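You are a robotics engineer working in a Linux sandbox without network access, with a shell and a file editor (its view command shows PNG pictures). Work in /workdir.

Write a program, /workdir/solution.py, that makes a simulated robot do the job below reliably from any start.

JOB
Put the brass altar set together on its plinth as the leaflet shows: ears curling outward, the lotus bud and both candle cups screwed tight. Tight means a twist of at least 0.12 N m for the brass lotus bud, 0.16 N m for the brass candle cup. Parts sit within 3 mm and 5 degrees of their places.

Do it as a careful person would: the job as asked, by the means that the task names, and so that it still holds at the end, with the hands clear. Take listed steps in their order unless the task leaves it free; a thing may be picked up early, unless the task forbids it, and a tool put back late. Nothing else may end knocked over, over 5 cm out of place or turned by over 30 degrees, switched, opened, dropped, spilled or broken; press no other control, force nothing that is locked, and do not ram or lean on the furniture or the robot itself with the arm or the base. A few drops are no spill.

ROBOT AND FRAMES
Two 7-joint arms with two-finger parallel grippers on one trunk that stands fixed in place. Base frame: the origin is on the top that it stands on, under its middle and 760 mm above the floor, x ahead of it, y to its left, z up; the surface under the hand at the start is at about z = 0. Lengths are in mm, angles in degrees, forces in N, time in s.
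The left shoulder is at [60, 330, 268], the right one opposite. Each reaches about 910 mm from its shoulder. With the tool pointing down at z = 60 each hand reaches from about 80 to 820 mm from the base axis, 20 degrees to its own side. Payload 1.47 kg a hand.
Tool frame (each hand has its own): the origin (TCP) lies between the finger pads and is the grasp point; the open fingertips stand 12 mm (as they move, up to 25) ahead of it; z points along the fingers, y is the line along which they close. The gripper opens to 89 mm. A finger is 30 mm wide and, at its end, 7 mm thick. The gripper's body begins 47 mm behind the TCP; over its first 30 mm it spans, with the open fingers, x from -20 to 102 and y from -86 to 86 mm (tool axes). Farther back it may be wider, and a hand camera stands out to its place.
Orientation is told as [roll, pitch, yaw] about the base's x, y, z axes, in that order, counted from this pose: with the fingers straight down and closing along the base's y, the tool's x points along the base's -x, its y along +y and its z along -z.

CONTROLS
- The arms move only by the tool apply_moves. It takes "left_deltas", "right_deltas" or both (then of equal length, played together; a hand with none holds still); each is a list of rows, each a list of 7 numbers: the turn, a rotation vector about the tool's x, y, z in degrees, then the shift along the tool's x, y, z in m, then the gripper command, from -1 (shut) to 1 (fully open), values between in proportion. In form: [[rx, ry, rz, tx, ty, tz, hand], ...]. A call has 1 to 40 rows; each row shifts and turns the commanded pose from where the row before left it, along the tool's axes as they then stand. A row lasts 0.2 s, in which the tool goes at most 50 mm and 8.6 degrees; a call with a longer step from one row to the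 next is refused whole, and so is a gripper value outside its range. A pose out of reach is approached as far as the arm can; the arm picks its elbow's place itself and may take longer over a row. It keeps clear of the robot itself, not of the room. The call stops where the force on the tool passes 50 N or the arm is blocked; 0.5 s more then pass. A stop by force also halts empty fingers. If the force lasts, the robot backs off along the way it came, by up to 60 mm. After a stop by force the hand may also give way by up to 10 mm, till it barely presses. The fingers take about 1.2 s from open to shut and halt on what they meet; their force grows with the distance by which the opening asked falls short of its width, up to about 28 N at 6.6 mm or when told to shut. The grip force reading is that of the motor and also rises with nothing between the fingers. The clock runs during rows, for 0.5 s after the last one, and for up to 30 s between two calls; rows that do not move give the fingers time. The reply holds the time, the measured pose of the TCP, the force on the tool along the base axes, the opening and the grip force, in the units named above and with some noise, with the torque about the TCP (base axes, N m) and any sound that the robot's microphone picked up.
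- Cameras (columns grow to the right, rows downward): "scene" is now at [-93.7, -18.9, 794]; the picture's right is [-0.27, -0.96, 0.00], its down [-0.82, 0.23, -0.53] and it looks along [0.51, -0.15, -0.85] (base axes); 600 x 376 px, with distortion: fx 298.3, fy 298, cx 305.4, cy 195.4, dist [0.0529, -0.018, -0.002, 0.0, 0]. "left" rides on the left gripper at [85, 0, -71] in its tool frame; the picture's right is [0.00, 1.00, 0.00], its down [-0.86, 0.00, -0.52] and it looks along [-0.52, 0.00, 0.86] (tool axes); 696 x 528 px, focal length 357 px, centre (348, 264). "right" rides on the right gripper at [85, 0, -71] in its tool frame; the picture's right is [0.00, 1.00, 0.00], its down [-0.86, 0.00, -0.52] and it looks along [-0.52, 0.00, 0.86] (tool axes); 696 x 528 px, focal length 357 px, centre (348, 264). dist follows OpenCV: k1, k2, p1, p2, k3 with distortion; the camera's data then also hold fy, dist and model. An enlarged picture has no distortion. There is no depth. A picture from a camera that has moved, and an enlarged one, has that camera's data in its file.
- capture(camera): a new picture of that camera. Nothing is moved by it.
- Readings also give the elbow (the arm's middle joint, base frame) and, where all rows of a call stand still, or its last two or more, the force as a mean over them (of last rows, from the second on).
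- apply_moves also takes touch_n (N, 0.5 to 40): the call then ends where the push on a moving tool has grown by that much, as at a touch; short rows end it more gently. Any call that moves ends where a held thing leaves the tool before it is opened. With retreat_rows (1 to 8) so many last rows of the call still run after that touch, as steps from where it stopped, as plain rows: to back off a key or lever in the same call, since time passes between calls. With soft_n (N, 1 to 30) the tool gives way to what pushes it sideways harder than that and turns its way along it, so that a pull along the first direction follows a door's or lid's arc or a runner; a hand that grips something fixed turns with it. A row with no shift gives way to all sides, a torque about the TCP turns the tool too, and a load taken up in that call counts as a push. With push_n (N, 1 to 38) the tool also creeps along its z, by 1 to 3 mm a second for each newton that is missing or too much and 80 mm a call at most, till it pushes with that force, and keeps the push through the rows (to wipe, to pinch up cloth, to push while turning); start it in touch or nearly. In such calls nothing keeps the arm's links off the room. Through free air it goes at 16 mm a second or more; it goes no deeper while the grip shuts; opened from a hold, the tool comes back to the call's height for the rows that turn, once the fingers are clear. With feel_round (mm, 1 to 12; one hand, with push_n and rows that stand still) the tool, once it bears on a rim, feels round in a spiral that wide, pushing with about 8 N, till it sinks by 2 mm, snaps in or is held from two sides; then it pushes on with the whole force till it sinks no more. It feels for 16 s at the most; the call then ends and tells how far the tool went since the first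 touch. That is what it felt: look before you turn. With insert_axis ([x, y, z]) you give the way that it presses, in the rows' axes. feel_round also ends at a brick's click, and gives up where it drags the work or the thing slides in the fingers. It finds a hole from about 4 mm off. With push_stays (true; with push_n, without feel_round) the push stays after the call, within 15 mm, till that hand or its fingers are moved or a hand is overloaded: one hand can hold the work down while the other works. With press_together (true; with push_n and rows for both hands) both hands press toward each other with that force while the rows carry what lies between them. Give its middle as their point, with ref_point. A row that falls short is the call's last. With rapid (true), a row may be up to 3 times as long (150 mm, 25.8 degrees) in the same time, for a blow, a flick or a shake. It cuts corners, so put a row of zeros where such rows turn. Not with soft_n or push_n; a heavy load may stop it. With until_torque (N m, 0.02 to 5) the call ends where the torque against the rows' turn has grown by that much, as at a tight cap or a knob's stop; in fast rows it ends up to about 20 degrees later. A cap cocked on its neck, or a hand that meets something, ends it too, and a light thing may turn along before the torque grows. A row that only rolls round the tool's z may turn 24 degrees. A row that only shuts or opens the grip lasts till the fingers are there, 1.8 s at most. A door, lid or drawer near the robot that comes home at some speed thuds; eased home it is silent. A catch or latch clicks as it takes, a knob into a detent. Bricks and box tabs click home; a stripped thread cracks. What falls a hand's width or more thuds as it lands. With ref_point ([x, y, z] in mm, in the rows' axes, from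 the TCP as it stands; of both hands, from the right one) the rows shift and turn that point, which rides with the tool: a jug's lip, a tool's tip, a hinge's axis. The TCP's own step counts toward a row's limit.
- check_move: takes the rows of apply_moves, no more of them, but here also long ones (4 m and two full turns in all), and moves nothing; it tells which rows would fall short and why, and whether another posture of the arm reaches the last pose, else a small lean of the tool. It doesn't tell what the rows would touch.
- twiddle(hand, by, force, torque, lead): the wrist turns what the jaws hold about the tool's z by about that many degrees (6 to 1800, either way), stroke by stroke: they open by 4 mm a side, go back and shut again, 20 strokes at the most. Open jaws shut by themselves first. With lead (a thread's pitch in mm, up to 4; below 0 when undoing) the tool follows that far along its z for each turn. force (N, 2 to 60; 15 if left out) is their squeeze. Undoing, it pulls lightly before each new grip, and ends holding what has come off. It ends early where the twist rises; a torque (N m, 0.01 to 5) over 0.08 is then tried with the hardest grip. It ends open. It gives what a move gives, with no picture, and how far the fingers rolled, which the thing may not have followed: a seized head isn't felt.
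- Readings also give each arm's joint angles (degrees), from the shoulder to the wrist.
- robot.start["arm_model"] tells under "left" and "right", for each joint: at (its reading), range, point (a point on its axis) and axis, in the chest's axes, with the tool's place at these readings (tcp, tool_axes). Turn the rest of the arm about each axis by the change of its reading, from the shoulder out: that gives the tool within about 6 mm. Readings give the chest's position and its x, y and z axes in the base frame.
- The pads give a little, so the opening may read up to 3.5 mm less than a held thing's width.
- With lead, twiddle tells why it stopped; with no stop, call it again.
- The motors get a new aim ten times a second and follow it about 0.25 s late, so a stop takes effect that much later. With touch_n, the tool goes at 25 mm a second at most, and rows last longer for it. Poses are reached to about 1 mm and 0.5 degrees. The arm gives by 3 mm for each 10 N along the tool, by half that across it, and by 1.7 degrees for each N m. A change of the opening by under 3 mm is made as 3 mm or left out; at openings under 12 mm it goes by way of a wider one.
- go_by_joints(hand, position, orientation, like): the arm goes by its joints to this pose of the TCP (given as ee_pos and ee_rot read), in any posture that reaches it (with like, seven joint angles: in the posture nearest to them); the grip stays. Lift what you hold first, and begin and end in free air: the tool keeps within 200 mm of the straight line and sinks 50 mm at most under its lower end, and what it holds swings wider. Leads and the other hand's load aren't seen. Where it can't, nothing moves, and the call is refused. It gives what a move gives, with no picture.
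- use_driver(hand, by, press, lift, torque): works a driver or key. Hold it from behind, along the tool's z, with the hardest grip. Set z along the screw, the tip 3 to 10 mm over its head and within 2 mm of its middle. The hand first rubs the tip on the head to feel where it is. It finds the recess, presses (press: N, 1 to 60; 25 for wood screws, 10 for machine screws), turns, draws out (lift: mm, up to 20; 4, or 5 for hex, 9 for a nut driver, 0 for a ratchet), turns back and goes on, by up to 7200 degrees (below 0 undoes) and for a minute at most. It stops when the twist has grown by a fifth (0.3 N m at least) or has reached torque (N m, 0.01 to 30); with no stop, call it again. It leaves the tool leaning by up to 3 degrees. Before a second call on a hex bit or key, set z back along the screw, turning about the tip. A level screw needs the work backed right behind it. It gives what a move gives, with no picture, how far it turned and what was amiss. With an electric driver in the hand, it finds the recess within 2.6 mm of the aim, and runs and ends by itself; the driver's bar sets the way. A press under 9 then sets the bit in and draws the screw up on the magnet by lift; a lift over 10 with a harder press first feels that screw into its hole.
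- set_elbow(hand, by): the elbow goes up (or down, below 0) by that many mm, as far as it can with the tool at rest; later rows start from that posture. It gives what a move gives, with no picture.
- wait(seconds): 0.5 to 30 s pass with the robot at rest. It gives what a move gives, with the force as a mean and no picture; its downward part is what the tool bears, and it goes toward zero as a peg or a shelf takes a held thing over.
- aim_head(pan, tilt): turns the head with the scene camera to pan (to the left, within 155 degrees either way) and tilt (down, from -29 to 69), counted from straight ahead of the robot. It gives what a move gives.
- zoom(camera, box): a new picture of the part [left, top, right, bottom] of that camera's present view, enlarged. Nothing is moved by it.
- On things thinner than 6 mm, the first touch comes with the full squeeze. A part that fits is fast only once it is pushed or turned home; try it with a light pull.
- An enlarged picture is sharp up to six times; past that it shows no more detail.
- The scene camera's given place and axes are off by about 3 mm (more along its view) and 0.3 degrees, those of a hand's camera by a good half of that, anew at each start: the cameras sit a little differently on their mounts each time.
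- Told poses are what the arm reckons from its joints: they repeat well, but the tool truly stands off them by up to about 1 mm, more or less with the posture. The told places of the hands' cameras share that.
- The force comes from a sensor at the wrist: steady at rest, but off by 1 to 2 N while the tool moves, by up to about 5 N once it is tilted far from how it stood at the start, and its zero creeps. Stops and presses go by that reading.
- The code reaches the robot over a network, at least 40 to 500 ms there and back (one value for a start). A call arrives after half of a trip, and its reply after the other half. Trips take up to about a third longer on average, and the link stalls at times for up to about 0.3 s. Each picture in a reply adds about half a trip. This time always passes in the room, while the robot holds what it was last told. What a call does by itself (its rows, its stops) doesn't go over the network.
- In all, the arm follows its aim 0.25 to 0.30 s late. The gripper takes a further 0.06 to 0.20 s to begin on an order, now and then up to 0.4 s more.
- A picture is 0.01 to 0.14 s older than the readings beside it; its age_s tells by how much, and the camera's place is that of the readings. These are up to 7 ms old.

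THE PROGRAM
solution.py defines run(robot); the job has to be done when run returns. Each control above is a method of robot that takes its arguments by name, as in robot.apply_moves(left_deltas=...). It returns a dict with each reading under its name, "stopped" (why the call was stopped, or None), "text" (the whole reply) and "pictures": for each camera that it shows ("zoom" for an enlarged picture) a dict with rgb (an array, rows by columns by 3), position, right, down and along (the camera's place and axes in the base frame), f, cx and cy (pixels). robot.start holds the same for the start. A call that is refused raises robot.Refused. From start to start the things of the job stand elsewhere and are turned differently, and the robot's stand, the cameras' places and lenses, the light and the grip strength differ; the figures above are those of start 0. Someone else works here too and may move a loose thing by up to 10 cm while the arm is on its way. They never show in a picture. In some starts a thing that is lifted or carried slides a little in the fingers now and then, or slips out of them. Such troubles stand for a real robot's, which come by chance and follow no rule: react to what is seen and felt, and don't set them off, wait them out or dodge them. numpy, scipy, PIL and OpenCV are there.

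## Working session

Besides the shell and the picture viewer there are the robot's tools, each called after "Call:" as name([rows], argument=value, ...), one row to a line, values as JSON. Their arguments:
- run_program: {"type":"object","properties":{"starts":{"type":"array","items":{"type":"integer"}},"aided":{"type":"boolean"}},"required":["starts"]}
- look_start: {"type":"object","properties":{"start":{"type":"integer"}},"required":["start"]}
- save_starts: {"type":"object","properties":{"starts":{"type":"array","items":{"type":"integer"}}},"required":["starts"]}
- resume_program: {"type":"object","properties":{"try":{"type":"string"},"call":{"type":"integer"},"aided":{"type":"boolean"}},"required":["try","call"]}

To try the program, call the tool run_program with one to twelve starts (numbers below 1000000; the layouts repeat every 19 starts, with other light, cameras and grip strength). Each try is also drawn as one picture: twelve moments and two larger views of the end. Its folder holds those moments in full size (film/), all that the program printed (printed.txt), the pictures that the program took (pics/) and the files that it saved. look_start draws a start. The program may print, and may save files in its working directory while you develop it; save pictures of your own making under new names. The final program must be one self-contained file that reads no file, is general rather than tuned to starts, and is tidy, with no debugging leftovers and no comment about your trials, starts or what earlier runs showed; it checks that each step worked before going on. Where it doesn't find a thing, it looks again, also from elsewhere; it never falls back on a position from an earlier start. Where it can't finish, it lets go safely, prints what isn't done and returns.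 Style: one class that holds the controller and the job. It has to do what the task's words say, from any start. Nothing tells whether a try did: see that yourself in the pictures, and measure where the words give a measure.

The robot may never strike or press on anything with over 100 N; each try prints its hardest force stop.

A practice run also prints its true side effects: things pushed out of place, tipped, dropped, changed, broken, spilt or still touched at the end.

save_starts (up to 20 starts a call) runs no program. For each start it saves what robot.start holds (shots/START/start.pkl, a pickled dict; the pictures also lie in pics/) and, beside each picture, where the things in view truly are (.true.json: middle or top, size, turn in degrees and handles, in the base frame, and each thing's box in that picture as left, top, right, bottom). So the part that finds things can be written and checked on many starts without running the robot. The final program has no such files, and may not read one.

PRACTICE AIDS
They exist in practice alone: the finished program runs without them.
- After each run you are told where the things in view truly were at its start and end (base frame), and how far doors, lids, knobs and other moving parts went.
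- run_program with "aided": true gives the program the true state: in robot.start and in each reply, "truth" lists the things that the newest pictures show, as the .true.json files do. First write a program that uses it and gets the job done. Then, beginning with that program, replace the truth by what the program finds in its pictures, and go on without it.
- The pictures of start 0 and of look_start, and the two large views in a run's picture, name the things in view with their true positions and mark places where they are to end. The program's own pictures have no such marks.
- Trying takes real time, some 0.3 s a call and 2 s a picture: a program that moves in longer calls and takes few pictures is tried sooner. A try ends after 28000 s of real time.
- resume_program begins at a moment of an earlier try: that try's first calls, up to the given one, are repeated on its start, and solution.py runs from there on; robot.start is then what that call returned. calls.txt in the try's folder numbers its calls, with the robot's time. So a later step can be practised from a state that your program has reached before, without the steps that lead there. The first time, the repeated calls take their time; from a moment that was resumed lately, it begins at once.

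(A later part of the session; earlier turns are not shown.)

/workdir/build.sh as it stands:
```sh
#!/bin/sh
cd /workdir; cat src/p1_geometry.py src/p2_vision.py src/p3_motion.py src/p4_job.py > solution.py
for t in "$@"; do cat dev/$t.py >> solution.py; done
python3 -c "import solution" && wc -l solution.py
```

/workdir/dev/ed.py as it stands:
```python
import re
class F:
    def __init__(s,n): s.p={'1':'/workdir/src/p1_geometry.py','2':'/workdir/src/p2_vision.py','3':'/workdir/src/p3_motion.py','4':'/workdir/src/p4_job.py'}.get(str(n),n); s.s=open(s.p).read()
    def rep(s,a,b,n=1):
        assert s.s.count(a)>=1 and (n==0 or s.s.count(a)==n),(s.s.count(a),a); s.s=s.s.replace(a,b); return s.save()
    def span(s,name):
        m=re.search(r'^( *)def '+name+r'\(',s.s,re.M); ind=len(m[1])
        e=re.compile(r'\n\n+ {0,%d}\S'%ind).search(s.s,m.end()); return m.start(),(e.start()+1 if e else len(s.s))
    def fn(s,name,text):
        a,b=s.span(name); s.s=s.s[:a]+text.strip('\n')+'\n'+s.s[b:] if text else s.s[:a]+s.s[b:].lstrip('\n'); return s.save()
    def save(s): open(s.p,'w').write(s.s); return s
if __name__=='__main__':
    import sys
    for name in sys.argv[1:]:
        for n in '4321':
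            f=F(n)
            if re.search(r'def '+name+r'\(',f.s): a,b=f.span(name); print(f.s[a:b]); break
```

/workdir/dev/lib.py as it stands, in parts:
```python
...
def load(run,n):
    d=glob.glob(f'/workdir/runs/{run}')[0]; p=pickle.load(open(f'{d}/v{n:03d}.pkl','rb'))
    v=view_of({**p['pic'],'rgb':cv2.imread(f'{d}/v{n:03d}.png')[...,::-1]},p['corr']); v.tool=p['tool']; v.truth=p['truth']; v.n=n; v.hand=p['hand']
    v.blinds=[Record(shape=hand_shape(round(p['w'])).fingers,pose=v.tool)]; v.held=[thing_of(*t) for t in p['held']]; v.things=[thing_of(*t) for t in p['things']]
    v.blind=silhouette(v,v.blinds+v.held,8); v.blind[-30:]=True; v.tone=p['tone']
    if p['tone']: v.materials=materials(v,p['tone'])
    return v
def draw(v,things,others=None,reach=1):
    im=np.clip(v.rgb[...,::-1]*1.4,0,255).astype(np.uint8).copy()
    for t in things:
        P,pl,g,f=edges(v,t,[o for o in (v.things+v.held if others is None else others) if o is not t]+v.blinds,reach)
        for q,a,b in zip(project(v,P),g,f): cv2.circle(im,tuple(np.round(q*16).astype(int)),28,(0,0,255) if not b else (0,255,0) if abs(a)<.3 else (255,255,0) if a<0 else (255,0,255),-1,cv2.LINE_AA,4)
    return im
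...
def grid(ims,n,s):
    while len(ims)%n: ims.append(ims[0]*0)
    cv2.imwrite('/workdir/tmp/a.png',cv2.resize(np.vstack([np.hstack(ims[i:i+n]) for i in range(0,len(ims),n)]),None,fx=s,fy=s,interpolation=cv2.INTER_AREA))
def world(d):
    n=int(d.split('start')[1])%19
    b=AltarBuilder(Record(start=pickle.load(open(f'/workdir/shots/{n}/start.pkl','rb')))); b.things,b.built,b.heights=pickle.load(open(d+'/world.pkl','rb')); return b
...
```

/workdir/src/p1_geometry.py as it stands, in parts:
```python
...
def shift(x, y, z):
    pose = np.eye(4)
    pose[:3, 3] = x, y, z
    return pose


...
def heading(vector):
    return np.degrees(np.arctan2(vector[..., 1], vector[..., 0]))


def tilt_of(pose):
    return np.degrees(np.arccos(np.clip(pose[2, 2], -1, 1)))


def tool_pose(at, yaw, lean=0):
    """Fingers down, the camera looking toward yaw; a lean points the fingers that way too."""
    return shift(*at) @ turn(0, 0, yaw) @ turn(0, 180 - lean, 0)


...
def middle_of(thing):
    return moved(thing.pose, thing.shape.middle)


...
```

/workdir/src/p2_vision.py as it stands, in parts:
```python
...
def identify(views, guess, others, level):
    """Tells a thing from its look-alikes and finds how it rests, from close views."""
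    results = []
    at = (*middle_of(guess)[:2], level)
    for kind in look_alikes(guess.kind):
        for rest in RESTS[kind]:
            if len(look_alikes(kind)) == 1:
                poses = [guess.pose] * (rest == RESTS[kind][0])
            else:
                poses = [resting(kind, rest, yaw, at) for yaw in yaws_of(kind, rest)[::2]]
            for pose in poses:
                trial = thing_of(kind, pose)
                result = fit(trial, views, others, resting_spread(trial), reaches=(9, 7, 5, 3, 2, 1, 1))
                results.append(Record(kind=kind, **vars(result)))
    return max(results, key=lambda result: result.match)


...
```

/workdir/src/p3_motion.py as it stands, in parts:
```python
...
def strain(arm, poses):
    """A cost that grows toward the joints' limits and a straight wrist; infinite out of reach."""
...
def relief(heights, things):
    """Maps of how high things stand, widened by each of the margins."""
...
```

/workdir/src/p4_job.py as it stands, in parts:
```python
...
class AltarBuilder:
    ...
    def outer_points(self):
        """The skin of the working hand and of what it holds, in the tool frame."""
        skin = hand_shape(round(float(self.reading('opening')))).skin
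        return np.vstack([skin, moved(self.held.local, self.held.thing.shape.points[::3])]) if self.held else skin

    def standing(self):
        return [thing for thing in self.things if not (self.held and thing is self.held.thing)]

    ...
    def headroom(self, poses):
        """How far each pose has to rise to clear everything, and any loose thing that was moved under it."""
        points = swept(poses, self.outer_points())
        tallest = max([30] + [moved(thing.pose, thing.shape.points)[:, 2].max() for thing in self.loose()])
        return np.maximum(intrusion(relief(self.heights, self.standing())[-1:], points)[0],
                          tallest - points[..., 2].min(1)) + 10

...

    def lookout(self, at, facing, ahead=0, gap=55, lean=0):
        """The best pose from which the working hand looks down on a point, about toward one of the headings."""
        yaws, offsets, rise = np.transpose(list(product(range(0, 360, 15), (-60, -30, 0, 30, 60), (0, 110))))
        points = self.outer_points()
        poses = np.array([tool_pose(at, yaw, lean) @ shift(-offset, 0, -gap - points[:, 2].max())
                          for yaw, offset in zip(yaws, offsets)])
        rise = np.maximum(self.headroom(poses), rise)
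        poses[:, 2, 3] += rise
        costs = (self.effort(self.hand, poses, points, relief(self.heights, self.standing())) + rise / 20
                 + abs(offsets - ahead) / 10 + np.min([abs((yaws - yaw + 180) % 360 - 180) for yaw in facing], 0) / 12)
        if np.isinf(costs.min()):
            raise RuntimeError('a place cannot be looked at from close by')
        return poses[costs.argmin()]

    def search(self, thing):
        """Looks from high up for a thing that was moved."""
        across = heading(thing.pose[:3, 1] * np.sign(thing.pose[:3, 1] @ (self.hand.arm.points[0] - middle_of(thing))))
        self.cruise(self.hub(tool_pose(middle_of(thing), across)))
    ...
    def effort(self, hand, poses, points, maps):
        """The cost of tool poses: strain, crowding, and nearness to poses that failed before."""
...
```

```bash
cd /workdir/dev; python3 - <<'E'
from ed import *
f=F(4)
f.fn('lookout','''
    def lookout(self, at, facing, ahead=0, gap=55, lean=0):
        """The best pose from which the working hand looks down on a point, about toward one of the headings."""
        choices = list(product(range(0, 360, 15), (0, 30), (-60, -30, 0, 30, 60), (0, 110)))
        yaws, leans, offsets, rise = np.transpose(choices)
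        points = self.outer_points()
        poses = np.array([tool_pose(at, *choice[:2]) @ shift(-choice[2], 0, -gap - points[:, 2].max())
                          for choice in choices])
        rise = np.maximum(self.headroom(poses), rise)
        poses[:, 2, 3] += rise
        costs = (self.effort(self.hand, poses, points, relief(self.heights, self.standing()))
                 + rise / 20 + abs(offsets - ahead) / 10 + abs(leans - lean) / 4
                 + np.min([abs((yaws - yaw + 180) % 360 - 180) for yaw in facing], 0) / 12)
        if np.isinf(costs.min()):
            raise RuntimeError('a place cannot be looked at from close by')
        return poses[costs.argmin()]
''')
F(2).rep("""                results.append(Record(kind=kind, **vars(result)))
    return max(results, key=lambda result: result.match)""","""                results.append(Record(kind=kind, overturned=rest[0] == 180, **vars(result)))
    return max(results, key=lambda result: result.match - 0.12 * result.overturned)""")
E
cat > t3.py <<'E'
from lib import *
for d in sorted(glob.glob('../runs/01[23]_*')):
    b=world(d); out=[]; t0=time.time()
    for t in b.things[2:]:
        at=middle_of(t)
        if not 260<norm((at-b.hand.arm.points[0])[:2])<600:
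            p=b.lookout(at,[heading(b.hand.arm.points[0]-at)]); out.append(f"{t.kind} r{norm((at-b.hand.arm.points[0])[:2]):.0f} z{p[2,3]:.0f} l{180-tilt_of(p):.0f} s{strain(b.hand.arm,[p])[0]:.0f}")
    print(d[-2:],f'{(time.time()-t0)/max(len(out),1):.2f}s',' | '.join(out))
E
python3 t3.py; cd ..; ./build.sh tail
```

```text
19 0.27s candlestick r167 z238 l0 s2
21 0.23s lid r201 z199 l0 s3 | candlestick r251 z144 l0 s4
22 0.21s censer r177 z223 l0 s3 | candlestick r146 z151 l30 s0 | candlestick r112 z151 l30 s1 | lid r238 z199 l0 s1 | bud r217 z189 l0 s3 | cup r258 z144 l0 s3
23 0.20s candlestick r180 z238 l0 s1 | lid r154 z151 l30 s0 | cup r242 z190 l0 s2
24 0.21s ear r648 z144 l0 s0 | ear r615 z144 l0 s0 | candlestick r228 z238 l0 s0 | cup r126 z151 l30 s1 | cup r198 z190 l0 s4 | bud r158 z151 l30 s0
25 0.21s ear r610 z144 l0 s0 | pan r118 z151 l30 s1 | pan r242 z184 l0 s2 | cup r229 z190 l0 s2
26 0.21s candlestick r199 z238 l0 s1 | lid r191 z199 l0 s4
27 0.21s lid r141 z151 l30 s0 | bud r182 z189 l0 s5 | cup r208 z190 l0 s3
28 0.20s lid r146 z151 l30 s0
29 0.22s censer r240 z144 l0 s4 | cup r171 z190 l0 s6 | bud r224 z189 l0 s3
30 0.22s lid r230 z199 l0 s2 | pan r601 z144 l0 s0 | cup r180 z190 l0 s5
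32 0.22s censer r197 z223 l0 s2 | candlestick r210 z238 l0 s1 | lid r219 z199 l0 s2 | bud r209 z189 l0 s4
34 0.22s censer r195 z223 l0 s2 | candlestick r235 z144 l0 s5 | lid r194 z199 l0 s4 | cup r172 z190 l0 s6
37 0.21s ear r658 z144 l0 s0 | pan r149 z151 l30 s0 | lid r252 z144 l0 s3 | pan r176 z184 l0 s6
39 0.22s censer r241 z144 l0 s4 | candlestick r172 z238 l0 s2 | bud r231 z189 l0 s2
43 0.22s ear r647 z144 l0 s0 | ear r613 z144 l0 s0 | candlestick r226 z238 l0 s0 | cup r198 z190 l0 s4 | cup r126 z151 l30 s1 | bud r158 z151 l30 s0
44 0.21s ear r612 z144 l0 s0 | pan r114 z151 l30 s1 | pan r240 z184 l0 s2 | cup r227 z190 l0 s2
1525 solution.py
```

```bash
cd /workdir; cat > dev/sum.py <<'E'
import sys,re,glob
# short report of a run: only what is unusual
for d in sys.argv[1:]:
    print('==',d); step=''; tw=[]; nins=0; prev=None
    for l in open(d+'/log.txt'):
        l=re.sub(' +',' ',l.rstrip()); n=re.search(r'#(\d+)',l); call=n[1] if n else locals().get('call')
        if l.startswith('>mount'): step=l[7:].split(' real')[0]; shown=False
        def P(x): print(f' [{step} #{call}]',x[:230])
        m=re.search(r'fit (\w+) (\w+) (\[.*?\]) m=([\d.]+) n=(\d+) sw=\S+ d= \[(.*?)\] \[(.*?)\]',l)
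        if m:
            mt=float(m[4]); dd=max(abs(float(x)) for x in m[6].split())
            if m[1]=='measure_held':
                if prev is None: prev=(mt,l,dd)
                else:
                    if max(prev[0],mt)<0.6 and not(m[2]=='ear' and m[5]=='0') or mt>prev[0]+.1 or prev[2]>1.6: P(f'firm {prev[0]} d{prev[2]} slid'+l[17:].split(' at ')[0])
                    prev=None
            elif mt<0.6 or dd>4: P(l.split(' at ')[0])
        elif 'identify' in l:
            if float(re.search(r'm=([\d.]+)',l)[1])<0.65: P(l)
        elif l.startswith(' twist'): tw.append(round(float(l.split()[1]),2))
        elif 'feel_round' in l or 'REFUSED' in l or '!!' in l or l.startswith(('>search','>survey','>return','Traceback',' File')) or 'Error' in l or 'sound' in l or 'left the tool' in l or ('STOP' in l and 'touch' not in l.split('STOP')[1]) or 'short' in l:
            P(re.sub(r' r -?[\d.]+ -?[\d.]+ -?[\d.]+ F',' F',l))
    print(' twists',[t for t in tw if t>.045],len(tw))
E
```

```text
(no output)
```

Call:
run_program(starts=[22,25,26,24], aided=true)

```text
start 22: the program ran to its end; ended at 323 s after 146 calls; force stops 0; side effects: none; picture: runs/018_start22/film.png
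truly, at the start (base frame, mm): rosewood plinth middle [305.0, -165.0, 16.0], turned -48.0 degrees; brass censer middle [193.0, -211.0, 47.0], turned -50.0 degrees; brass ear middle [117.0, 48.0, 44.0], turned -61.0 degrees; brass ear middle [149.0, -9.0, 44.0], turned -61.0 degrees; censer lid middle [88.0, -95.0, 23.0], turned 115.0 degrees; brass candlestick middle [200.0, -371.0, 62.0], turned 158.0 degrees; brass drip pan middle [430.0, -385.0, 8.0], turned -53.0 degrees; brass candlestick middle [114.0, -428.0, 62.0], turned -178.0 degrees; brass drip pan middle [469.0, -486.0, 8.0], turned 31.0 degrees; brass lotus bud middle [253.0, -431.0, 13.0], turned 36.0 degrees; brass candle cup middle [317.0, -318.0, 13.0], turned -154.0 degrees; brass candle cup middle [417.0, -566.0, 13.0], turned -55.0 degrees; altar set leaflet middle [439.0, -15.0, 133.0], turned -43.0 degrees; slotted block middle [131.0, 23.0, 11.0], turned -61.0 degrees; blue plug middle [491.0, -588.0, 7.0], turned -48.0 degrees; yellow plug middle [518.0, -618.0, 7.0], turned -48.0 degrees
truly, at the end (base frame, mm): rosewood plinth middle [305.0, -165.0, 16.0], turned -48.0 degrees; brass censer middle [193.0, -211.0, 47.0], turned -50.0 degrees; brass ear middle [117.0, 48.0, 44.0], turned -61.0 degrees; brass ear middle [149.0, -9.0, 44.0], turned -61.0 degrees; censer lid middle [88.0, -95.0, 23.0], turned 115.0 degrees; brass candlestick middle [386.0, -254.0, 87.0], turned 155.0 degrees; brass drip pan middle [430.0, -385.0, 8.0], turned -53.0 degrees; brass candlestick middle [114.0, -428.0, 62.0], turned -178.0 degrees; brass drip pan middle [469.0, -486.0, 8.0], turned 31.0 degrees; brass lotus bud middle [253.0, -431.0, 13.0], turned 36.0 degrees; brass candle cup middle [317.0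, -318.0, 13.0], turned -154.0 degrees; brass candle cup middle [417.0, -566.0, 13.0], turned -55.0 degrees
Trouble: no candlestick is in sight.
Trouble: no candlestick is in sight.
Trouble: no candlestick is in sight.
Trouble: no candlestick is in sight.
Not done: second candlestick, censer, first ear, second ear, lid, bud, first pan, second pan, first cup, second cup.
real 357 sim 322.7 looks 48

start 25: the program ran to its end; ended at 423 s after 223 calls; force stops 0; side effects: none; picture: runs/018_start25/film.png
truly, at the start (base frame, mm): rosewood plinth middle [347.0, -500.0, 16.0], turned 132.0 degrees; brass censer middle [442.0, -409.0, 47.0], turned 132.0 degrees; brass ear middle [568.0, -667.0, 44.0], turned 160.0 degrees; brass ear middle [507.0, -644.0, 44.0], turned 160.0 degrees; censer lid middle [513.0, -347.0, 23.0], turned 131.0 degrees; brass candlestick middle [344.0, -319.0, 62.0], turned 128.0 degrees; brass drip pan middle [279.0, -228.0, 8.0], turned -3.0 degrees; brass candlestick middle [415.0, -145.0, 62.0], turned 133.0 degrees; brass drip pan middle [131.0, -237.0, 8.0], turned 131.0 degrees; brass lotus bud middle [494.0, -192.0, 13.0], turned -8.0 degrees; brass candle cup middle [417.0, -280.0, 13.0], turned -128.0 degrees; brass candle cup middle [174.0, -133.0, 13.0], turned -114.0 degrees; altar set leaflet middle [162.0, -662.0, 133.0], turned 141.0 degrees; slotted block middle [541.0, -657.0, 11.0], turned 160.0 degrees; blue plug middle [152.0, -66.0, 7.0], turned 131.0 degrees
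truly, at the end (base frame, mm): rosewood plinth middle [347.0, -500.0, 16.0], turned 132.0 degrees; brass censer middle [350.0, -503.0, 77.0], turned 132.0 degrees; brass ear middle [518.0, -204.0, 7.0], turned 42.0 degrees; brass ear middle [590.0, -513.0, 3.0], turned 69.0 degrees; censer lid middle [513.0, -347.0, 23.0], turned 131.0 degrees; brass candlestick middle [426.0, -590.0, 87.0], turned 123.0 degrees; brass drip pan middle [279.0, -228.0, 8.0], turned -3.0 degrees; brass candlestick middle [267.0, -409.0, 87.0], turned 133.0 degrees; brass drip pan middle [131.0, -237.0, 8.0], turned 131.0 degrees; brass lotus bud middle [494.0, -192.0, 13.0], turned -8.0 degrees; brass candle cup middle [420.0, -277.0, 13.0], turned -128.0 degrees; brass candle cup middle [174.0, -133.0, 13.0], turned -114.0 degrees; altar set leaflet middle [162.0, -662.0, 133.0], turned 141.0 degrees
Trouble: the hand touched something on its way.
Trouble: the censer cannot be made out.
Trouble: it found no way there; nothing moved.
Trouble: the ear cannot be gripped where it lies.
Not done: first ear, second ear, lid, bud, first pan, second pan, first cup, second cup.
real 500 sim 422.5 looks 60

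start 26: the program ran to its end; ended at 1248 s after 690 calls; force stops 0; side effects: none; picture: runs/018_start26/film.png
truly, at the start (base frame, mm): rosewood plinth middle [383.0, -79.0, 16.0], turned -47.0 degrees; brass censer middle [281.0, -159.0, 47.0], turned -47.0 degrees; brass ear middle [80.0, 86.0, 44.0], turned -20.0 degrees; brass ear middle [141.0, 63.0, 44.0], turned -20.0 degrees; censer lid middle [248.0, -297.0, 23.0], turned -58.0 degrees; brass candlestick middle [347.0, -345.0, 62.0], turned -46.0 degrees; brass drip pan middle [525.0, -267.0, 8.0], turned -49.0 degrees; brass candlestick middle [233.0, -427.0, 62.0], turned 34.0 degrees; brass drip pan middle [454.0, -412.0, 8.0], turned 52.0 degrees; brass lotus bud middle [386.0, -206.0, 13.0], turned -53.0 degrees; brass candle cup middle [423.0, -294.0, 13.0], turned 149.0 degrees; brass candle cup middle [517.0, -460.0, 13.0], turned -175.0 degrees; altar set leaflet middle [537.0, 85.0, 133.0], turned -44.0 degrees; blue plug middle [579.0, -498.0, 7.0], turned -47.0 degrees; yellow plug middle [606.0, -527.0, 7.0], turned -47.0 degrees
truly, at the end (base frame, mm): rosewood plinth middle [384.0, -79.0, 16.0], turned -47.0 degrees; brass censer middle [385.0, -79.0, 72.0], turned -47.0 degrees; brass ear middle [339.0, -29.0, 113.0], turned 132.0 degrees; brass ear middle [430.0, -128.0, 113.0], turned -48.0 degrees; censer lid middle [385.0, -79.0, 134.0], turned 177.0 degrees; brass candlestick middle [302.0, 9.0, 87.0], turned 20.0 degrees; brass drip pan middle [467.0, -165.0, 137.0], turned -159.0 degrees; brass candlestick middle [467.0, -166.0, 87.0], turned 104.0 degrees; brass drip pan middle [302.0, 10.0, 137.0], turned -108.0 degrees; brass lotus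 bud middle [385.0, -79.0, 165.0], turned 15.0 degrees; brass candle cup middle [302.0, 9.0, 155.0], turned -21.0 degrees; brass candle cup middle [467.0, -166.0, 155.0], turned 50.0 degrees
Trouble: the arm fell short of a pose.
Trouble: the arm fell short of a pose.
Trouble: the arm fell short of a pose.
The altar set is put together.
real 1590 sim 1247.9 looks 112

start 24: the program ran to its end; ended at 1223 s after 604 calls; force stops 0; side effects: none; picture: runs/018_start24/film.png
truly, at the start (base frame, mm): rosewood plinth middle [410.0, -63.0, 16.0], turned -96.0 degrees; brass censer middle [295.0, 19.0, 47.0], turned -88.0 degrees; brass ear middle [376.0, 234.0, 44.0], turned -62.0 degrees; brass ear middle [407.0, 177.0, 44.0], turned -62.0 degrees; censer lid middle [160.0, -55.0, 23.0], turned -116.0 degrees; brass candlestick middle [298.0, -140.0, 62.0], turned 57.0 degrees; brass drip pan middle [321.0, -270.0, 8.0], turned -3.0 degrees; brass candlestick middle [47.0, -103.0, 62.0], turned -34.0 degrees; brass lotus bud middle [135.0, -190.0, 13.0], turned -162.0 degrees; brass candle cup middle [182.0, -299.0, 13.0], turned -171.0 degrees; left party speaker middle [424.0, -592.0, 87.0], turned -96.0 degrees; altar set leaflet middle [647.0, 15.0, 133.0], turned -111.0 degrees; slotted block middle [389.0, 209.0, 11.0], turned -62.0 degrees; microphone receiver middle [416.0, -752.0, 37.0], turned -96.0 degrees
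truly, at the end (base frame, mm): rosewood plinth middle [411.0, -62.0, 16.0], turned -96.0 degrees; brass censer middle [412.0, -61.0, 72.0], turned -96.0 degrees; brass ear middle [420.0, 6.0, 113.0], turned 83.0 degrees; brass ear middle [405.0, -128.0, 113.0], turned -96.0 degrees; censer lid middle [412.0, -61.0, 134.0], turned -136.0 degrees; brass candlestick middle [424.0, 58.0, 87.0], turned -157.0 degrees; brass drip pan middle [398.0, -179.0, 137.0], turned -150.0 degrees; brass candlestick middle [398.0, -180.0, 87.0], turned -1.0 degrees; brass drip pan middle [424.0, 58.0, 137.0], turned 148.0 degrees; brass lotus bud middle [412.0, -61.0, 165.0], turned 153.0 degrees; brass candle cup middle [424.0, 58.0, 155.0], turned 8.0 degrees; brass candle cup middle [398.0, -180.0, 155.0], turned 158.0 degrees; left party speaker middle [424.0, -592.0, 87.0], turned -96.0 degrees; green plug middle [208.0, -562.0, 7.0], turned -96.0 degrees; yellow plug middle [212.0, -522.0, 7.0], turned -96.0 degrees; blue plug middle [217.0, -483.0, 7.0], turned -96.0 degrees
The altar set is put together.
real 1642 sim 1222.4 looks 79
```

```bash
cd /workdir; python3 dev/sum.py runs/018_start24 runs/018_start26 runs/018_start22 | cut -c1-200; grep things runs/018_start22/log.txt | head -2
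```

```text
== runs/018_start24
 [ #None] >survey 0 real=0
 [first candlestick #54] firm 0.62 d0.04 slid candlestick [19] m=0.77 n=108 sw=-0.05 d= [ 0.93 -0.02 -1.76] [ 0.05 -0.81 -0.01]
 [first ear #123] firm 0.75 d0.23 slid ear [33] m=0.87 n=67 sw=0.07 d= [-1.18 -0.11 0.81] [ 0.01 -0.29 0.05]
 [lid #182] firm 0.24 d0.96 slid lid [43] m=0.68 n=185 sw=0.03 d= [ 0.02 -0.1 -1.59] [ 0. -2.72 -0.01]
 [second cup #602]  fit inspect censer [78, 79] m=0.57 n=397 sw=-0.20 d= [ 1.85 0.56 -0.86] [-0.08 -0.13 -0.26]
 twists [0.05, 0.08, 0.22, 0.13, 0.31, 0.13, 0.27] 25
== runs/018_start26
 [ #604] >survey 0 real=0
 [first ear #127]  #127 t=231.5 apply9 r p 77.8 85.3 304.6 F -0.3 0.0 -0.2 Tz 0.0 w 69.6 g 0 q 84 -12 3 117 1 75 12 right hand out of reach, approached as far as the arm can: row 2 (row 2: the arm wou
 [first ear #127]  !! examine the arm fell short of a pose
 [first ear #127]  !! mount the arm fell short of a pose
 [first ear #128] >survey 1 real=262
 [first ear #149]  #149 t=270.1 apply10 r p 77.5 85.6 305.8 F 0.1 0.0 -0.1 Tz -0.01 w 87.5 g 0 q 84 -12 3 117 1 75 12 right hand out of reach, approached as far as the arm can: row 2 (row 2: the arm w
 [first ear #149]  !! examine the arm fell short of a pose
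 [first ear #149]  !! mount the arm fell short of a pose
 [first ear #150] >survey 2 real=303
 [first ear #179]  #179 t=316.4 apply13 r p 109.3 116.3 290.6 F -0.2 0.0 0.1 Tz -0.01 w 87.5 g 0 q 77 -16 6 127 2 56 4 right hand out of reach, approached as far as the arm can: row 6 (row 6: the arm 
 [first ear #179]  !! examine the arm fell short of a pose
 [first ear #179]  !! mount the arm fell short of a pose
 [first ear #180]  #180 t=317.3 apply4 r p 109.4 116.5 297.4 F -0.4 0.4 0.1 Tz -0.01 w 87.5 g 0 q 77 -14 6 123 2 60 5 right hand out of reach, approached as far as the arm can: row 1 (row 1: the arm w
 [first ear #180] >survey 3 real=354
 [lid #280] firm 0.63 d0.92 slid lid [74] m=0.76 n=180 sw=0.00 d= [-0.29 0.18 1.22] [-0. -0.99 0.01]
 twists [0.1, 0.19, 0.1, 0.27, 0.12, 0.27] 23
== runs/018_start22
 [ #690] >survey 0 real=0
 [second candlestick #74]  !! mount no candlestick is in sight
 [second candlestick #76] >survey 1 real=190
 [second candlestick #94]  !! mount no candlestick is in sight
 [second candlestick #95] >survey 2 real=239
 [second candlestick #123]  !! mount no candlestick is in sight
 [second candlestick #124] >survey 3 real=303
 [second candlestick #144]  !! mount no candlestick is in sight
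 twists [] 0
      things [('plinth', [305.0, -165.0, 16.0], 0), ('block', [132.0, 22.0, 11.0], 0), ('ear', [149.0, -11.0, 44.0], 0), ('ear', [119.0, 47.0, 44.0], 0), ('censer', [192.0, -212.0, 46.0], 0), ('candlestick', [200.0, -372.0, 61.0], 0), ('lid', [88.0, -94.0, 22.0], 0), ('pan', [468.0, -488.0, 8.0], 0), ('pan', [430.0, -386.0, 8.0], 0), ('cup', [124.0, -428.0, 13.0], 83), ('bud', [252.0, -432.0, 12.0], 90), ('cup', [318.0, -320.0, 13.0], 83)] ['plinth']
      things [('plinth', [305.0, -166.0, 16.0], 0), ('candlestick', [386.0, -255.0, 86.0], 0), ('block', [132.0, 22.0, 11.0], 0), ('ear', [118.0, 46.0, 44.0], 0), ('ear', [151.0, -10.0, 44.0], 0), ('censer', [192.0, -212.0, 46.0], 0), ('pan', [468.0, -488.0, 8.0], 0), ('lid', [88.0, -94.0, 22.0], 0), ('pan', [430.0, -386.0, 8.0], 0), ('cup', [318.0, -320.0, 13.0], 83), ('cup', [124.0, -426.0, 13.0], 83), ('cup', [416.0, -568.0, 13.0], 83)] ['plinth', 'first candlestick']
```

```bash
cd /workdir; grep -n "out of reach" runs/018_start26/log.txt | sed 's/  */ /g'| cut -c1-320; sed -n '/>survey 3/,/>mount lid/p' runs/018_start26/log.txt | sed -n '/>mount first ear/,$p' | grep "#\|plan" | sed 's/  */ /g; s/ F .* q / q /' | cut -c1-140 | head -12;  python3 dev/sum.py runs/018_start25 | cut -c1-250
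```

```text
197: #127 t=231.5 apply9 r p 77.8 85.3 304.6 r -0.1 0.0 -104.9 F -0.3 0.0 -0.2 Tz 0.0 w 69.6 g 0 q 84 -12 3 117 1 75 12 right hand out of reach, approached as far as the arm can: row 2 (row 2: the arm would meet the other arm; short by 25.0 mm and 0.0 degrees)
226: #149 t=270.1 apply10 r p 77.5 85.6 305.8 r 0.0 -0.1 -105.0 F 0.1 0.0 -0.1 Tz -0.01 w 87.5 g 0 q 84 -12 3 117 1 75 12 right hand out of reach, approached as far as the arm can: row 2 (row 2: the arm would meet the other arm; short by 21.0 mm and 0.0 degrees)
263: #179 t=316.4 apply13 r p 109.3 116.3 290.6 r -1.3 13.0 -102.6 F -0.2 0.0 0.1 Tz -0.01 w 87.5 g 0 q 77 -16 6 127 2 56 4 right hand out of reach, approached as far as the arm can: row 6 (row 6: the arm would meet the other arm; short by 18.0 mm and 2.0 degrees)
267: #180 t=317.3 apply4 r p 109.4 116.5 297.4 r -0.9 10.4 -102.5 F -0.4 0.4 0.1 Tz -0.01 w 87.5 g 0 q 77 -14 6 123 2 60 5 right hand out of reach, approached as far as the arm can: row 1 (row 1: the arm would meet the other arm; short by 12.0 mm and 4.0 degrees)
 #201 t=356.0 apply13 r p 75.6 85.8 148.9 r 0.0 0.2 -105.0 q 74 -4 14 136 1 48 12
 look 59 #202
>plan ear real=396
 plan (np.float64(19.8), 'right', 'lean', 0, 0, 'goal', array([344.04, -37.47, 74. ]), [[88.0, 7.0, 0.0, 139.0, 0.0, 33.0, -72.0], [46.0, -3
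 #203 t=358.2 apply1 r p 75.7 85.9 148.8 r -0.1 0.2 -105.1 q 74 -4 14 136 1 48 12
 #204 t=362.0 apply15 r p 72.6 87.5 129.9 r -0.2 0.1 -19.2 q 74 -2 14 136 1 46 -73
 #205 t=365.4 apply14 touch_n=5 r p 70.8 88.2 66.0 r -0.1 -0.4 -19.2 q 74 7 14 139 -4 34 -70
 look 60 #206
 #207 t=366.9 apply3 touch_n=4 r p 71.8 88.1 60.7 r -0.2 0.1 -20.2 q 74 8 14 139 -3 33 -69
 #208 t=368.3 apply1 r p 71.8 88.3 60.8 r -0.1 0.1 -20.2 q 74 8 14 139 -3 33 -69
 #209 t=370.4 apply7 r p 72.2 88.0 83.0 r -0.1 0.2 -20.2 q 74 4 15 139 -2 37 -70
 #210 t=373.2 apply9 r p 72.4 88.0 263.2 r -0.1 0.2 -20.3 q 79 -11 9 123 2 68 -73
== runs/018_start25
 [ #None] >survey 0 real=0
 [first ear #133]  !! insert the hand touched something on its way
 [first ear #133]  !! mount the hand touched something on its way
 [first ear #136]  !! set_down the hand touched something on its way down
 [first ear #140] >survey 1 real=301
 [first ear #172]  fit measure censer [44] m=0.13 n=332 sw=0.25 d= [-5.66 -0.83 1.48] [-0.02 -0. -2.15]
 [first ear #172] >search plinth real=368
 [first ear #176]  fit measure censer [46] m=0.12 n=331 sw=0.27 d= [-2.8 -0.4 1.31] [-0. -0. -4.94]
 [first ear #176] >search plinth real=390
 [first ear #180]  fit measure censer [48] m=0.15 n=332 sw=0.21 d= [-3.01 -0.6 1.01] [-0.04 0.01 -5.75]
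 [first ear #180] >search plinth real=411
 [first ear #182]  !! examine the censer cannot be made out
 [first ear #182]  !! hover the censer cannot be made out
 [first ear #182]  !! insert the censer cannot be made out
 [first ear #182]  !! mount the censer cannot be made out
 [first ear #188] >survey 2 real=441
 [first ear #191]  REFUSED go_by_joints {'hand': 'left', 'position': [206.8686616300376, -74.16782693794062, 420.0], 'orientation': [6.3611093629270335e-15, 24.99999999999997, 110.0], 'like': [70.00381337848134, -27.607272866358745, -0.004059265139
 [first ear #193] >survey 3 real=447
 [first ear #217]  identify ear -> ear [58] m=0.54 n=133 sw=-0.30 tilt=88 mid [ 588.08 -512.96 2.64] was [ 590. -514. 3.]
 [first ear #217] >search ear real=489
 [first ear #221]  !! mount the ear cannot be gripped where it lies
 twists [] 0
```

View /workdir/runs/018_start25/film.png

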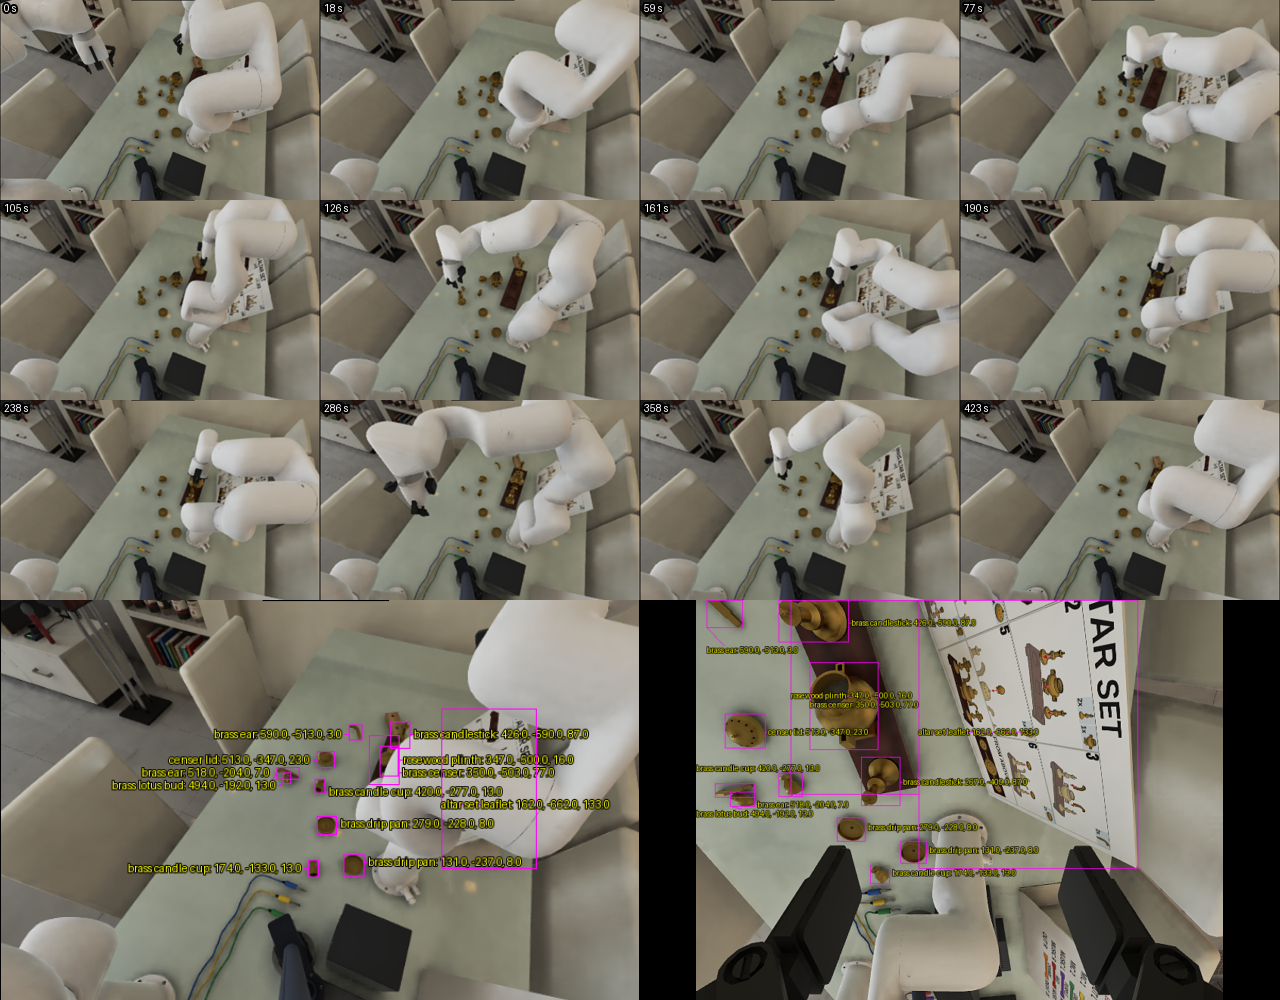

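```bash
cd /workdir; sed -n '/>insert censer/,/>survey 1/p' runs/018_start25/log.txt | sed 's/  */ /g; s/ q [-0-9 ]*/ /' | cut -c1-190
```

```text
>insert censer real=208
>hover censer real=208
>examine plinth real=208
 #98 t=182.1 apply7 r p 441.5 -408.6 254.0 r -0.1 0.1 131.7 F 0.0 0.2 -5.3 Tz 0.0 w 58.0 g 28 
 #99 t=184.7 apply10 r p 305.4 -457.2 252.6 r -0.1 0.2 134.8 F 0.0 -0.1 -5.4 Tz 0.0 w 58.0 g 28 
 look 27 #100 [censer [306.0, -457.0, 199.0] y135.0 t0]
 fit measure plinth [27] m=0.83 n=303 sw=-0.04 d= [ 0.21 0.08 -0.29] [ 0. 0.01 -0.02] at [ 347.68 -499.48 -0.26]
 look 28 #101
 fit measure_held censer [28] m=0.90 n=219 sw=-0.01 d= [-0.19 -0.1 0.06] [0.01 0.03 0.02] at [ 306. -457.15 152.73]
 fit measure_held censer [28] m=0.89 n=220 sw=0.07 d= [-0.44 -0.12 0.3 ] [ 0.03 -0.04 0.02] at [ 305.84 -456.95 152.48]
 #102 t=187.3 apply7 r p 348.1 -500.0 193.3 r 0.1 -0.4 131.4 F 0.1 0.4 -5.2 Tz 0.0 w 58.0 g 28 
 #103 t=190.2 apply11 touch_n=5 r p 347.7 -499.3 142.7 r -0.1 0.0 131.4 F 0.1 0.2 -5.5 Tz 0.0 w 58.0 g 28 
 look 29 #104 [censer [348.0, -499.0, 89.0] y132.0 t0]
 fit measure plinth [29] m=0.97 n=93 sw=-0.00 d= [-0.34 -0.2 -0.17] [ 0.01 -0.01 0.02] at [ 347.34 -499.68 -0.43]
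 fit measure plinth [27, 29] m=0.87 n=397 sw=-0.02 d= [-0.06 -0.03 -0.11] [-0.02 0.03 -0.06] at [ 347.62 -499.5 -0.37]
 fit measure_held censer [29] m=0.98 n=192 sw=0.03 d= [-0.1 -0.02 -0.01] [ 0. -0.02 0.06] at [ 347.8 -499.25 42.69]
 fit measure_held censer [29] m=0.98 n=192 sw=0.03 d= [-0.14 -0.02 -0.05] [ 0.01 -0.07 0.05] at [ 347.78 -499.21 42.74]
 #105 t=191.7 apply3 touch_n=4 r p 348.1 -499.5 135.3 r -0.1 0.0 131.4 F 0.0 0.1 -5.4 Tz 0.0 w 58.0 g 28 
 #106 t=192.8 apply2 touch_n=4 r p 347.4 -500.4 134.3 r -0.1 0.0 131.4 F 0.0 0.1 -5.4 Tz 0.0 w 58.0 g 27 
 #107 t=193.8 apply2 touch_n=4 r p 347.5 -500.4 134.4 r -0.1 0.0 131.4 F 0.0 0.3 -5.4 Tz 0.0 w 58.0 g 28 
 #108 t=194.8 apply2 touch_n=4 r p 348.0 -499.4 134.7 r -0.1 0.0 131.4 F 0.1 0.3 -5.3 Tz 0.01 w 58.0 g 28 
 #109 t=195.9 apply2 touch_n=4 r p 347.9 -499.4 134.7 r -0.1 0.0 131.4 F -0.1 0.0 -5.5 Tz 0.0 w 58.0 g 28 
 #110 t=197.3 apply4 touch_n=3.5 r p 348.0 -499.7 125.5 r -0.1 0.0 131.4 F -0.1 0.2 -5.2 Tz 0.0 w 58.0 g 28 STOP 4 (right hand): touch; the commanded pose now lies on the row's line, as far 
 #111 t=198.3 apply3 touch_n=6 r p 348.1 -499.7 125.5 r -0.1 0.0 131.4 F -0.1 0.2 -5.3 Tz 0.0 w 58.0 g 28 STOP 2 (right hand): touch; the commanded pose now lies on the row's line, as far al
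 #112 t=199.6 apply1 r p 348.2 -499.8 125.6 r -0.1 0.0 131.4 F 0.1 0.1 0.0 Tz 0.0 w 69.7 g 0 
>mount first ear real=235
>examine ear real=235
 #113 t=200.9 apply2 r p 348.1 -499.9 158.3 r -0.1 0.0 131.4 F 0.1 0.1 0.3 Tz 0.0 w 69.7 g 0 
 #114 t=203.8 apply11 r p 348.1 -499.7 330.0 r -0.1 0.0 131.4 F -0.2 0.3 0.1 Tz 0.0 w 69.7 g 0 
 #115 t=205.5 go_by0 r p 485.3 -630.8 329.9 r 0.0 0.0 74.9 F 0.5 0.2 -0.2 Tz 0.0 w 69.7 g 0 
 #116 t=208.1 apply9 r p 506.7 -645.6 154.9 r -0.1 0.1 75.1 F -0.2 0.4 0.0 Tz 0.0 w 69.7 g 0 
 look 30 #117 [censer [348.0, -500.0, 72.0] y132.0 t0]
 fit measure ear [30] m=0.79 n=91 sw=-0.19 d= [ 0.12 0.9 -0.11] [ 0.06 0. -0.68] at [ 517.87 -648.6 5.89]
>plan ear real=244
 plan (np.float64(9.4), 'right', 'lean', 0, 0, 'goal', array([ 310.23, -457.01, 73.62]), [[-35.0, 28.0, 0.0, 108.0, 0.0, 44.0, -15.0], [-27.0, -31.0, 0.0, 163.0, -0.0, 48.0, 22.0]])
 #118 t=210.0 apply1 r p 506.8 -645.6 155.3 r -0.1 0.1 75.1 F -0.3 0.4 0.1 Tz 0.0 w 18.5 g 0 
 #119 t=213.7 apply15 r p 515.2 -647.3 129.2 r 0.1 -0.1 160.0 F 0.1 0.4 0.1 Tz 0.0 w 18.5 g 0 
 #120 t=217.2 apply14 touch_n=5 r p 514.6 -647.1 66.3 r -0.4 -0.1 159.9 F 0.1 0.2 0.2 Tz 0.01 w 17.9 g 0 
 look 31 #121
 fit reach_for ear [31] m=0.71 n=85 sw=-0.14 d= [-0.64 0.34 -0.02] [ 0.04 -0.02 -0.02] at [ 517.23 -648.26 5.87]
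 fit reach_for ear [30, 31] m=0.74 n=175 sw=-0.19 d= [ 0.04 0.09 -0.09] [ 0.06 -0.01 0.02] at [ 517.91 -648.51 5.8 ]
 #122 t=218.6 apply3 touch_n=4 r p 515.3 -648.1 61.5 r 0.1 -0.1 159.9 F 0.0 0.1 0.1 Tz 0.01 w 17.9 g 0 
 #123 t=219.7 apply2 touch_n=4 r p 515.3 -647.0 61.0 r 0.1 -0.1 159.9 F 0.0 0.1 0.0 Tz 0.0 w 17.9 g 0 
>pick ear real=255
 #124 t=221.1 apply1 r p 515.5 -647.2 61.0 r 0.1 -0.1 159.9 F 0.1 0.0 0.1 Tz 0.01 w 5.9 g 27 
 #125 t=223.1 apply7 r p 515.3 -647.1 83.4 r 0.1 0.0 159.9 F 0.0 0.4 -0.6 Tz 0.0 w 5.9 g 27 
>insert first ear real=259
>hover ear real=259
>examine censer real=259
 #126 t=225.5 apply7 r p 515.2 -646.9 225.9 r 0.1 -0.1 159.9 F -0.1 0.2 -0.4 Tz 0.0 w 5.9 g 27 
 #127 t=230.3 apply21 r p 309.0 -457.6 198.3 r -0.1 -0.1 45.1 F -0.1 0.1 -0.3 Tz 0.01 w 5.9 g 28 
 look 32 #128 [ear [317.0, -449.0, 158.0] y45.0 t5]
 fit measure censer [32] m=0.90 n=325 sw=-0.01 d= [ 1.03 -0.17 0.41] [ 0.04 -0.04 0.34] at [ 348.67 -499.66 25.04]
 look 33 #129
 fit measure_held ear [33] m=0.59 n=39 sw=-0.07 d= [-0.15 0.22 0. ] [ 0. 0. -0.03] at [ 307.57 -459.49 143.28]
 fit measure_held ear [33] m=0.00 n=0 sw=0.00 d= [0. 0. 0.] [-0. 0. -0.] at [ 307.62 -459.76 143.28]
 #130 t=234.4 apply15 r p 309.9 -455.6 195.8 r 0.0 0.0 131.4 F -0.1 0.2 -0.4 Tz 0.01 w 5.9 g 28 
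 #131 t=236.8 apply9 touch_n=5 r p 309.3 -455.1 157.8 r 0.5 0.2 131.9 F 0.2 -0.4 0.9 Tz 0.02 w 5.9 g 27 
 look 34 #132 [ear [301.0, -447.0, 118.0] y132.0 t6]
 fit measure censer [34] m=0.83 n=280 sw=0.02 d= [-0.62 -0.07 -0.17] [ 0. -0.01 0.26] at [ 348.05 -499.72 24.87]
 fit measure censer [32, 34] m=0.87 n=602 sw=-0.17 d= [-0.44 -0.15 0.71] [-0. 0.01 0.01] at [ 348.23 -499.81 25.75]
 fit measure_held ear [34] m=0.00 n=0 sw=0.00 d= [0. 0. 0.] [-0. -0. 0.] at [ 310.59 -457.55 102.49]
 fit measure_held ear [34] m=0.00 n=0 sw=0.00 d= [0. 0. 0.] [-0. -0. 0.] at [ 310.59 -457.55 102.49]
 #133 t=238.2 apply3 touch_n=4 r p 308.4 -454.7 155.1 r 0.6 -0.5 131.9 F 0.2 -0.6 -5.4 Tz 0.0 w 5.9 g 27 STOP 2 (right hand): touch; the commanded pose now lies on the row's line, as far alo
 !! insert the hand touched something on its way
 !! mount the hand touched something on its way
>let_go real=283
>set_down real=283
 #134 t=239.6 apply3 r p 308.9 -455.1 201.7 r 0.3 -0.2 131.9 F 0.2 0.3 -0.2 Tz 0.01 w 5.9 g 27 
 #135 t=243.1 apply14 r p 563.1 -517.8 144.3 r 0.5 -0.5 131.8 F -0.3 0.1 -0.2 Tz 0.01 w 5.9 g 27 
 #136 t=246.9 apply16 touch_n=5 r p 565.6 -518.7 77.9 r 0.5 -0.6 131.8 F -0.1 0.2 0.6 Tz 0.01 w 5.9 g 28 STOP 16 (right hand): touch; the commanded pose now lies on the row's line, as far al
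 !! set_down the hand touched something on its way down
 #137 t=247.9 apply17 touch_n=4 r p 565.8 -518.6 77.9 r 0.5 -0.6 131.8 F -0.3 0.1 0.4 Tz 0.01 w 5.9 g 28 STOP 2 (right hand): touch; the commanded pose now lies on the row's line, as far alo
 #138 t=249.2 apply1 r p 565.8 -518.6 77.8 r 0.5 -0.6 131.8 F -0.2 -0.1 0.2 Tz 0.01 w 17.9 g 0 
 #139 t=250.7 apply4 r p 565.8 -518.1 211.3 r 0.5 -0.5 131.8 F -0.3 0.3 0.1 Tz 0.01 w 17.9 g 0 
 #140 t=253.9 apply13 r p 546.3 -512.8 329.5 r -0.2 -0.2 131.8 F 0.2 0.2 -0.1 Tz 0.01 w 17.9 g 0 
>survey 1 real=301
```

```bash
cd /workdir/dev; cat > t2.py <<'E'
from lib import *
vs=[load('018_start25',n) for n in (33,34,45)]+[load('016*',38)]
grid([draw(v,v.things+v.held,reach=2) for v in vs],2,0.8)
E
python3 t2.py; sed -n '/>survey 1/,$p' ../runs/018_start25/log.txt | grep "look.*\[\|held\|>pick\|things" | cut -c1-330
```

```text
    look 35 #145 [censer [350.0, -503.0, 77.0] y132.0 t44] [ear [590.0, -513.0, 3.0] y69.0 t90]
      things [('plinth', [349.0, -500.0, 16.0], 0), ('candlestick', [428.0, -590.0, 86.0], 0), ('candlestick', [269.0, -410.0, 86.0], 0), ('censer', [349.0, -500.0, 72.0], 0), ('block', [542.0, -658.0, 11.0], 0), ('ear', [568.0, -668.0, 44.0], 0), ('lid', [514.0, -348.0, 22.0], 0), ('pan', [134.0, -236.0, 8.0], 0), ('pan', [282.
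>pick ear real=352
    look 44 #172 [ear [306.0, -464.0, 183.0] y-135.0 t0]
    look 45 #174 [ear [355.0, -494.0, 311.0] y41.0 t1]
    look 46 #176 [ear [302.0, -465.0, 184.0] y-135.0 t1]
    look 47 #178 [ear [353.0, -494.0, 311.0] y41.0 t1]
    look 50 #198 [ear [518.0, -204.0, 7.0] y42.0 t69]
      things [('plinth', [349.0, -500.0, 16.0], 0), ('candlestick', [428.0, -590.0, 86.0], 0), ('candlestick', [269.0, -410.0, 86.0], 0), ('censer', [349.0, -500.0, 72.0], 0), ('block', [542.0, -658.0, 11.0], 0), ('lid', [514.0, -348.0, 22.0], 0), ('pan', [134.0, -238.0, 8.0], 180), ('pan', [282.0, -230.0, 8.0], 0), ('ear', [590
```

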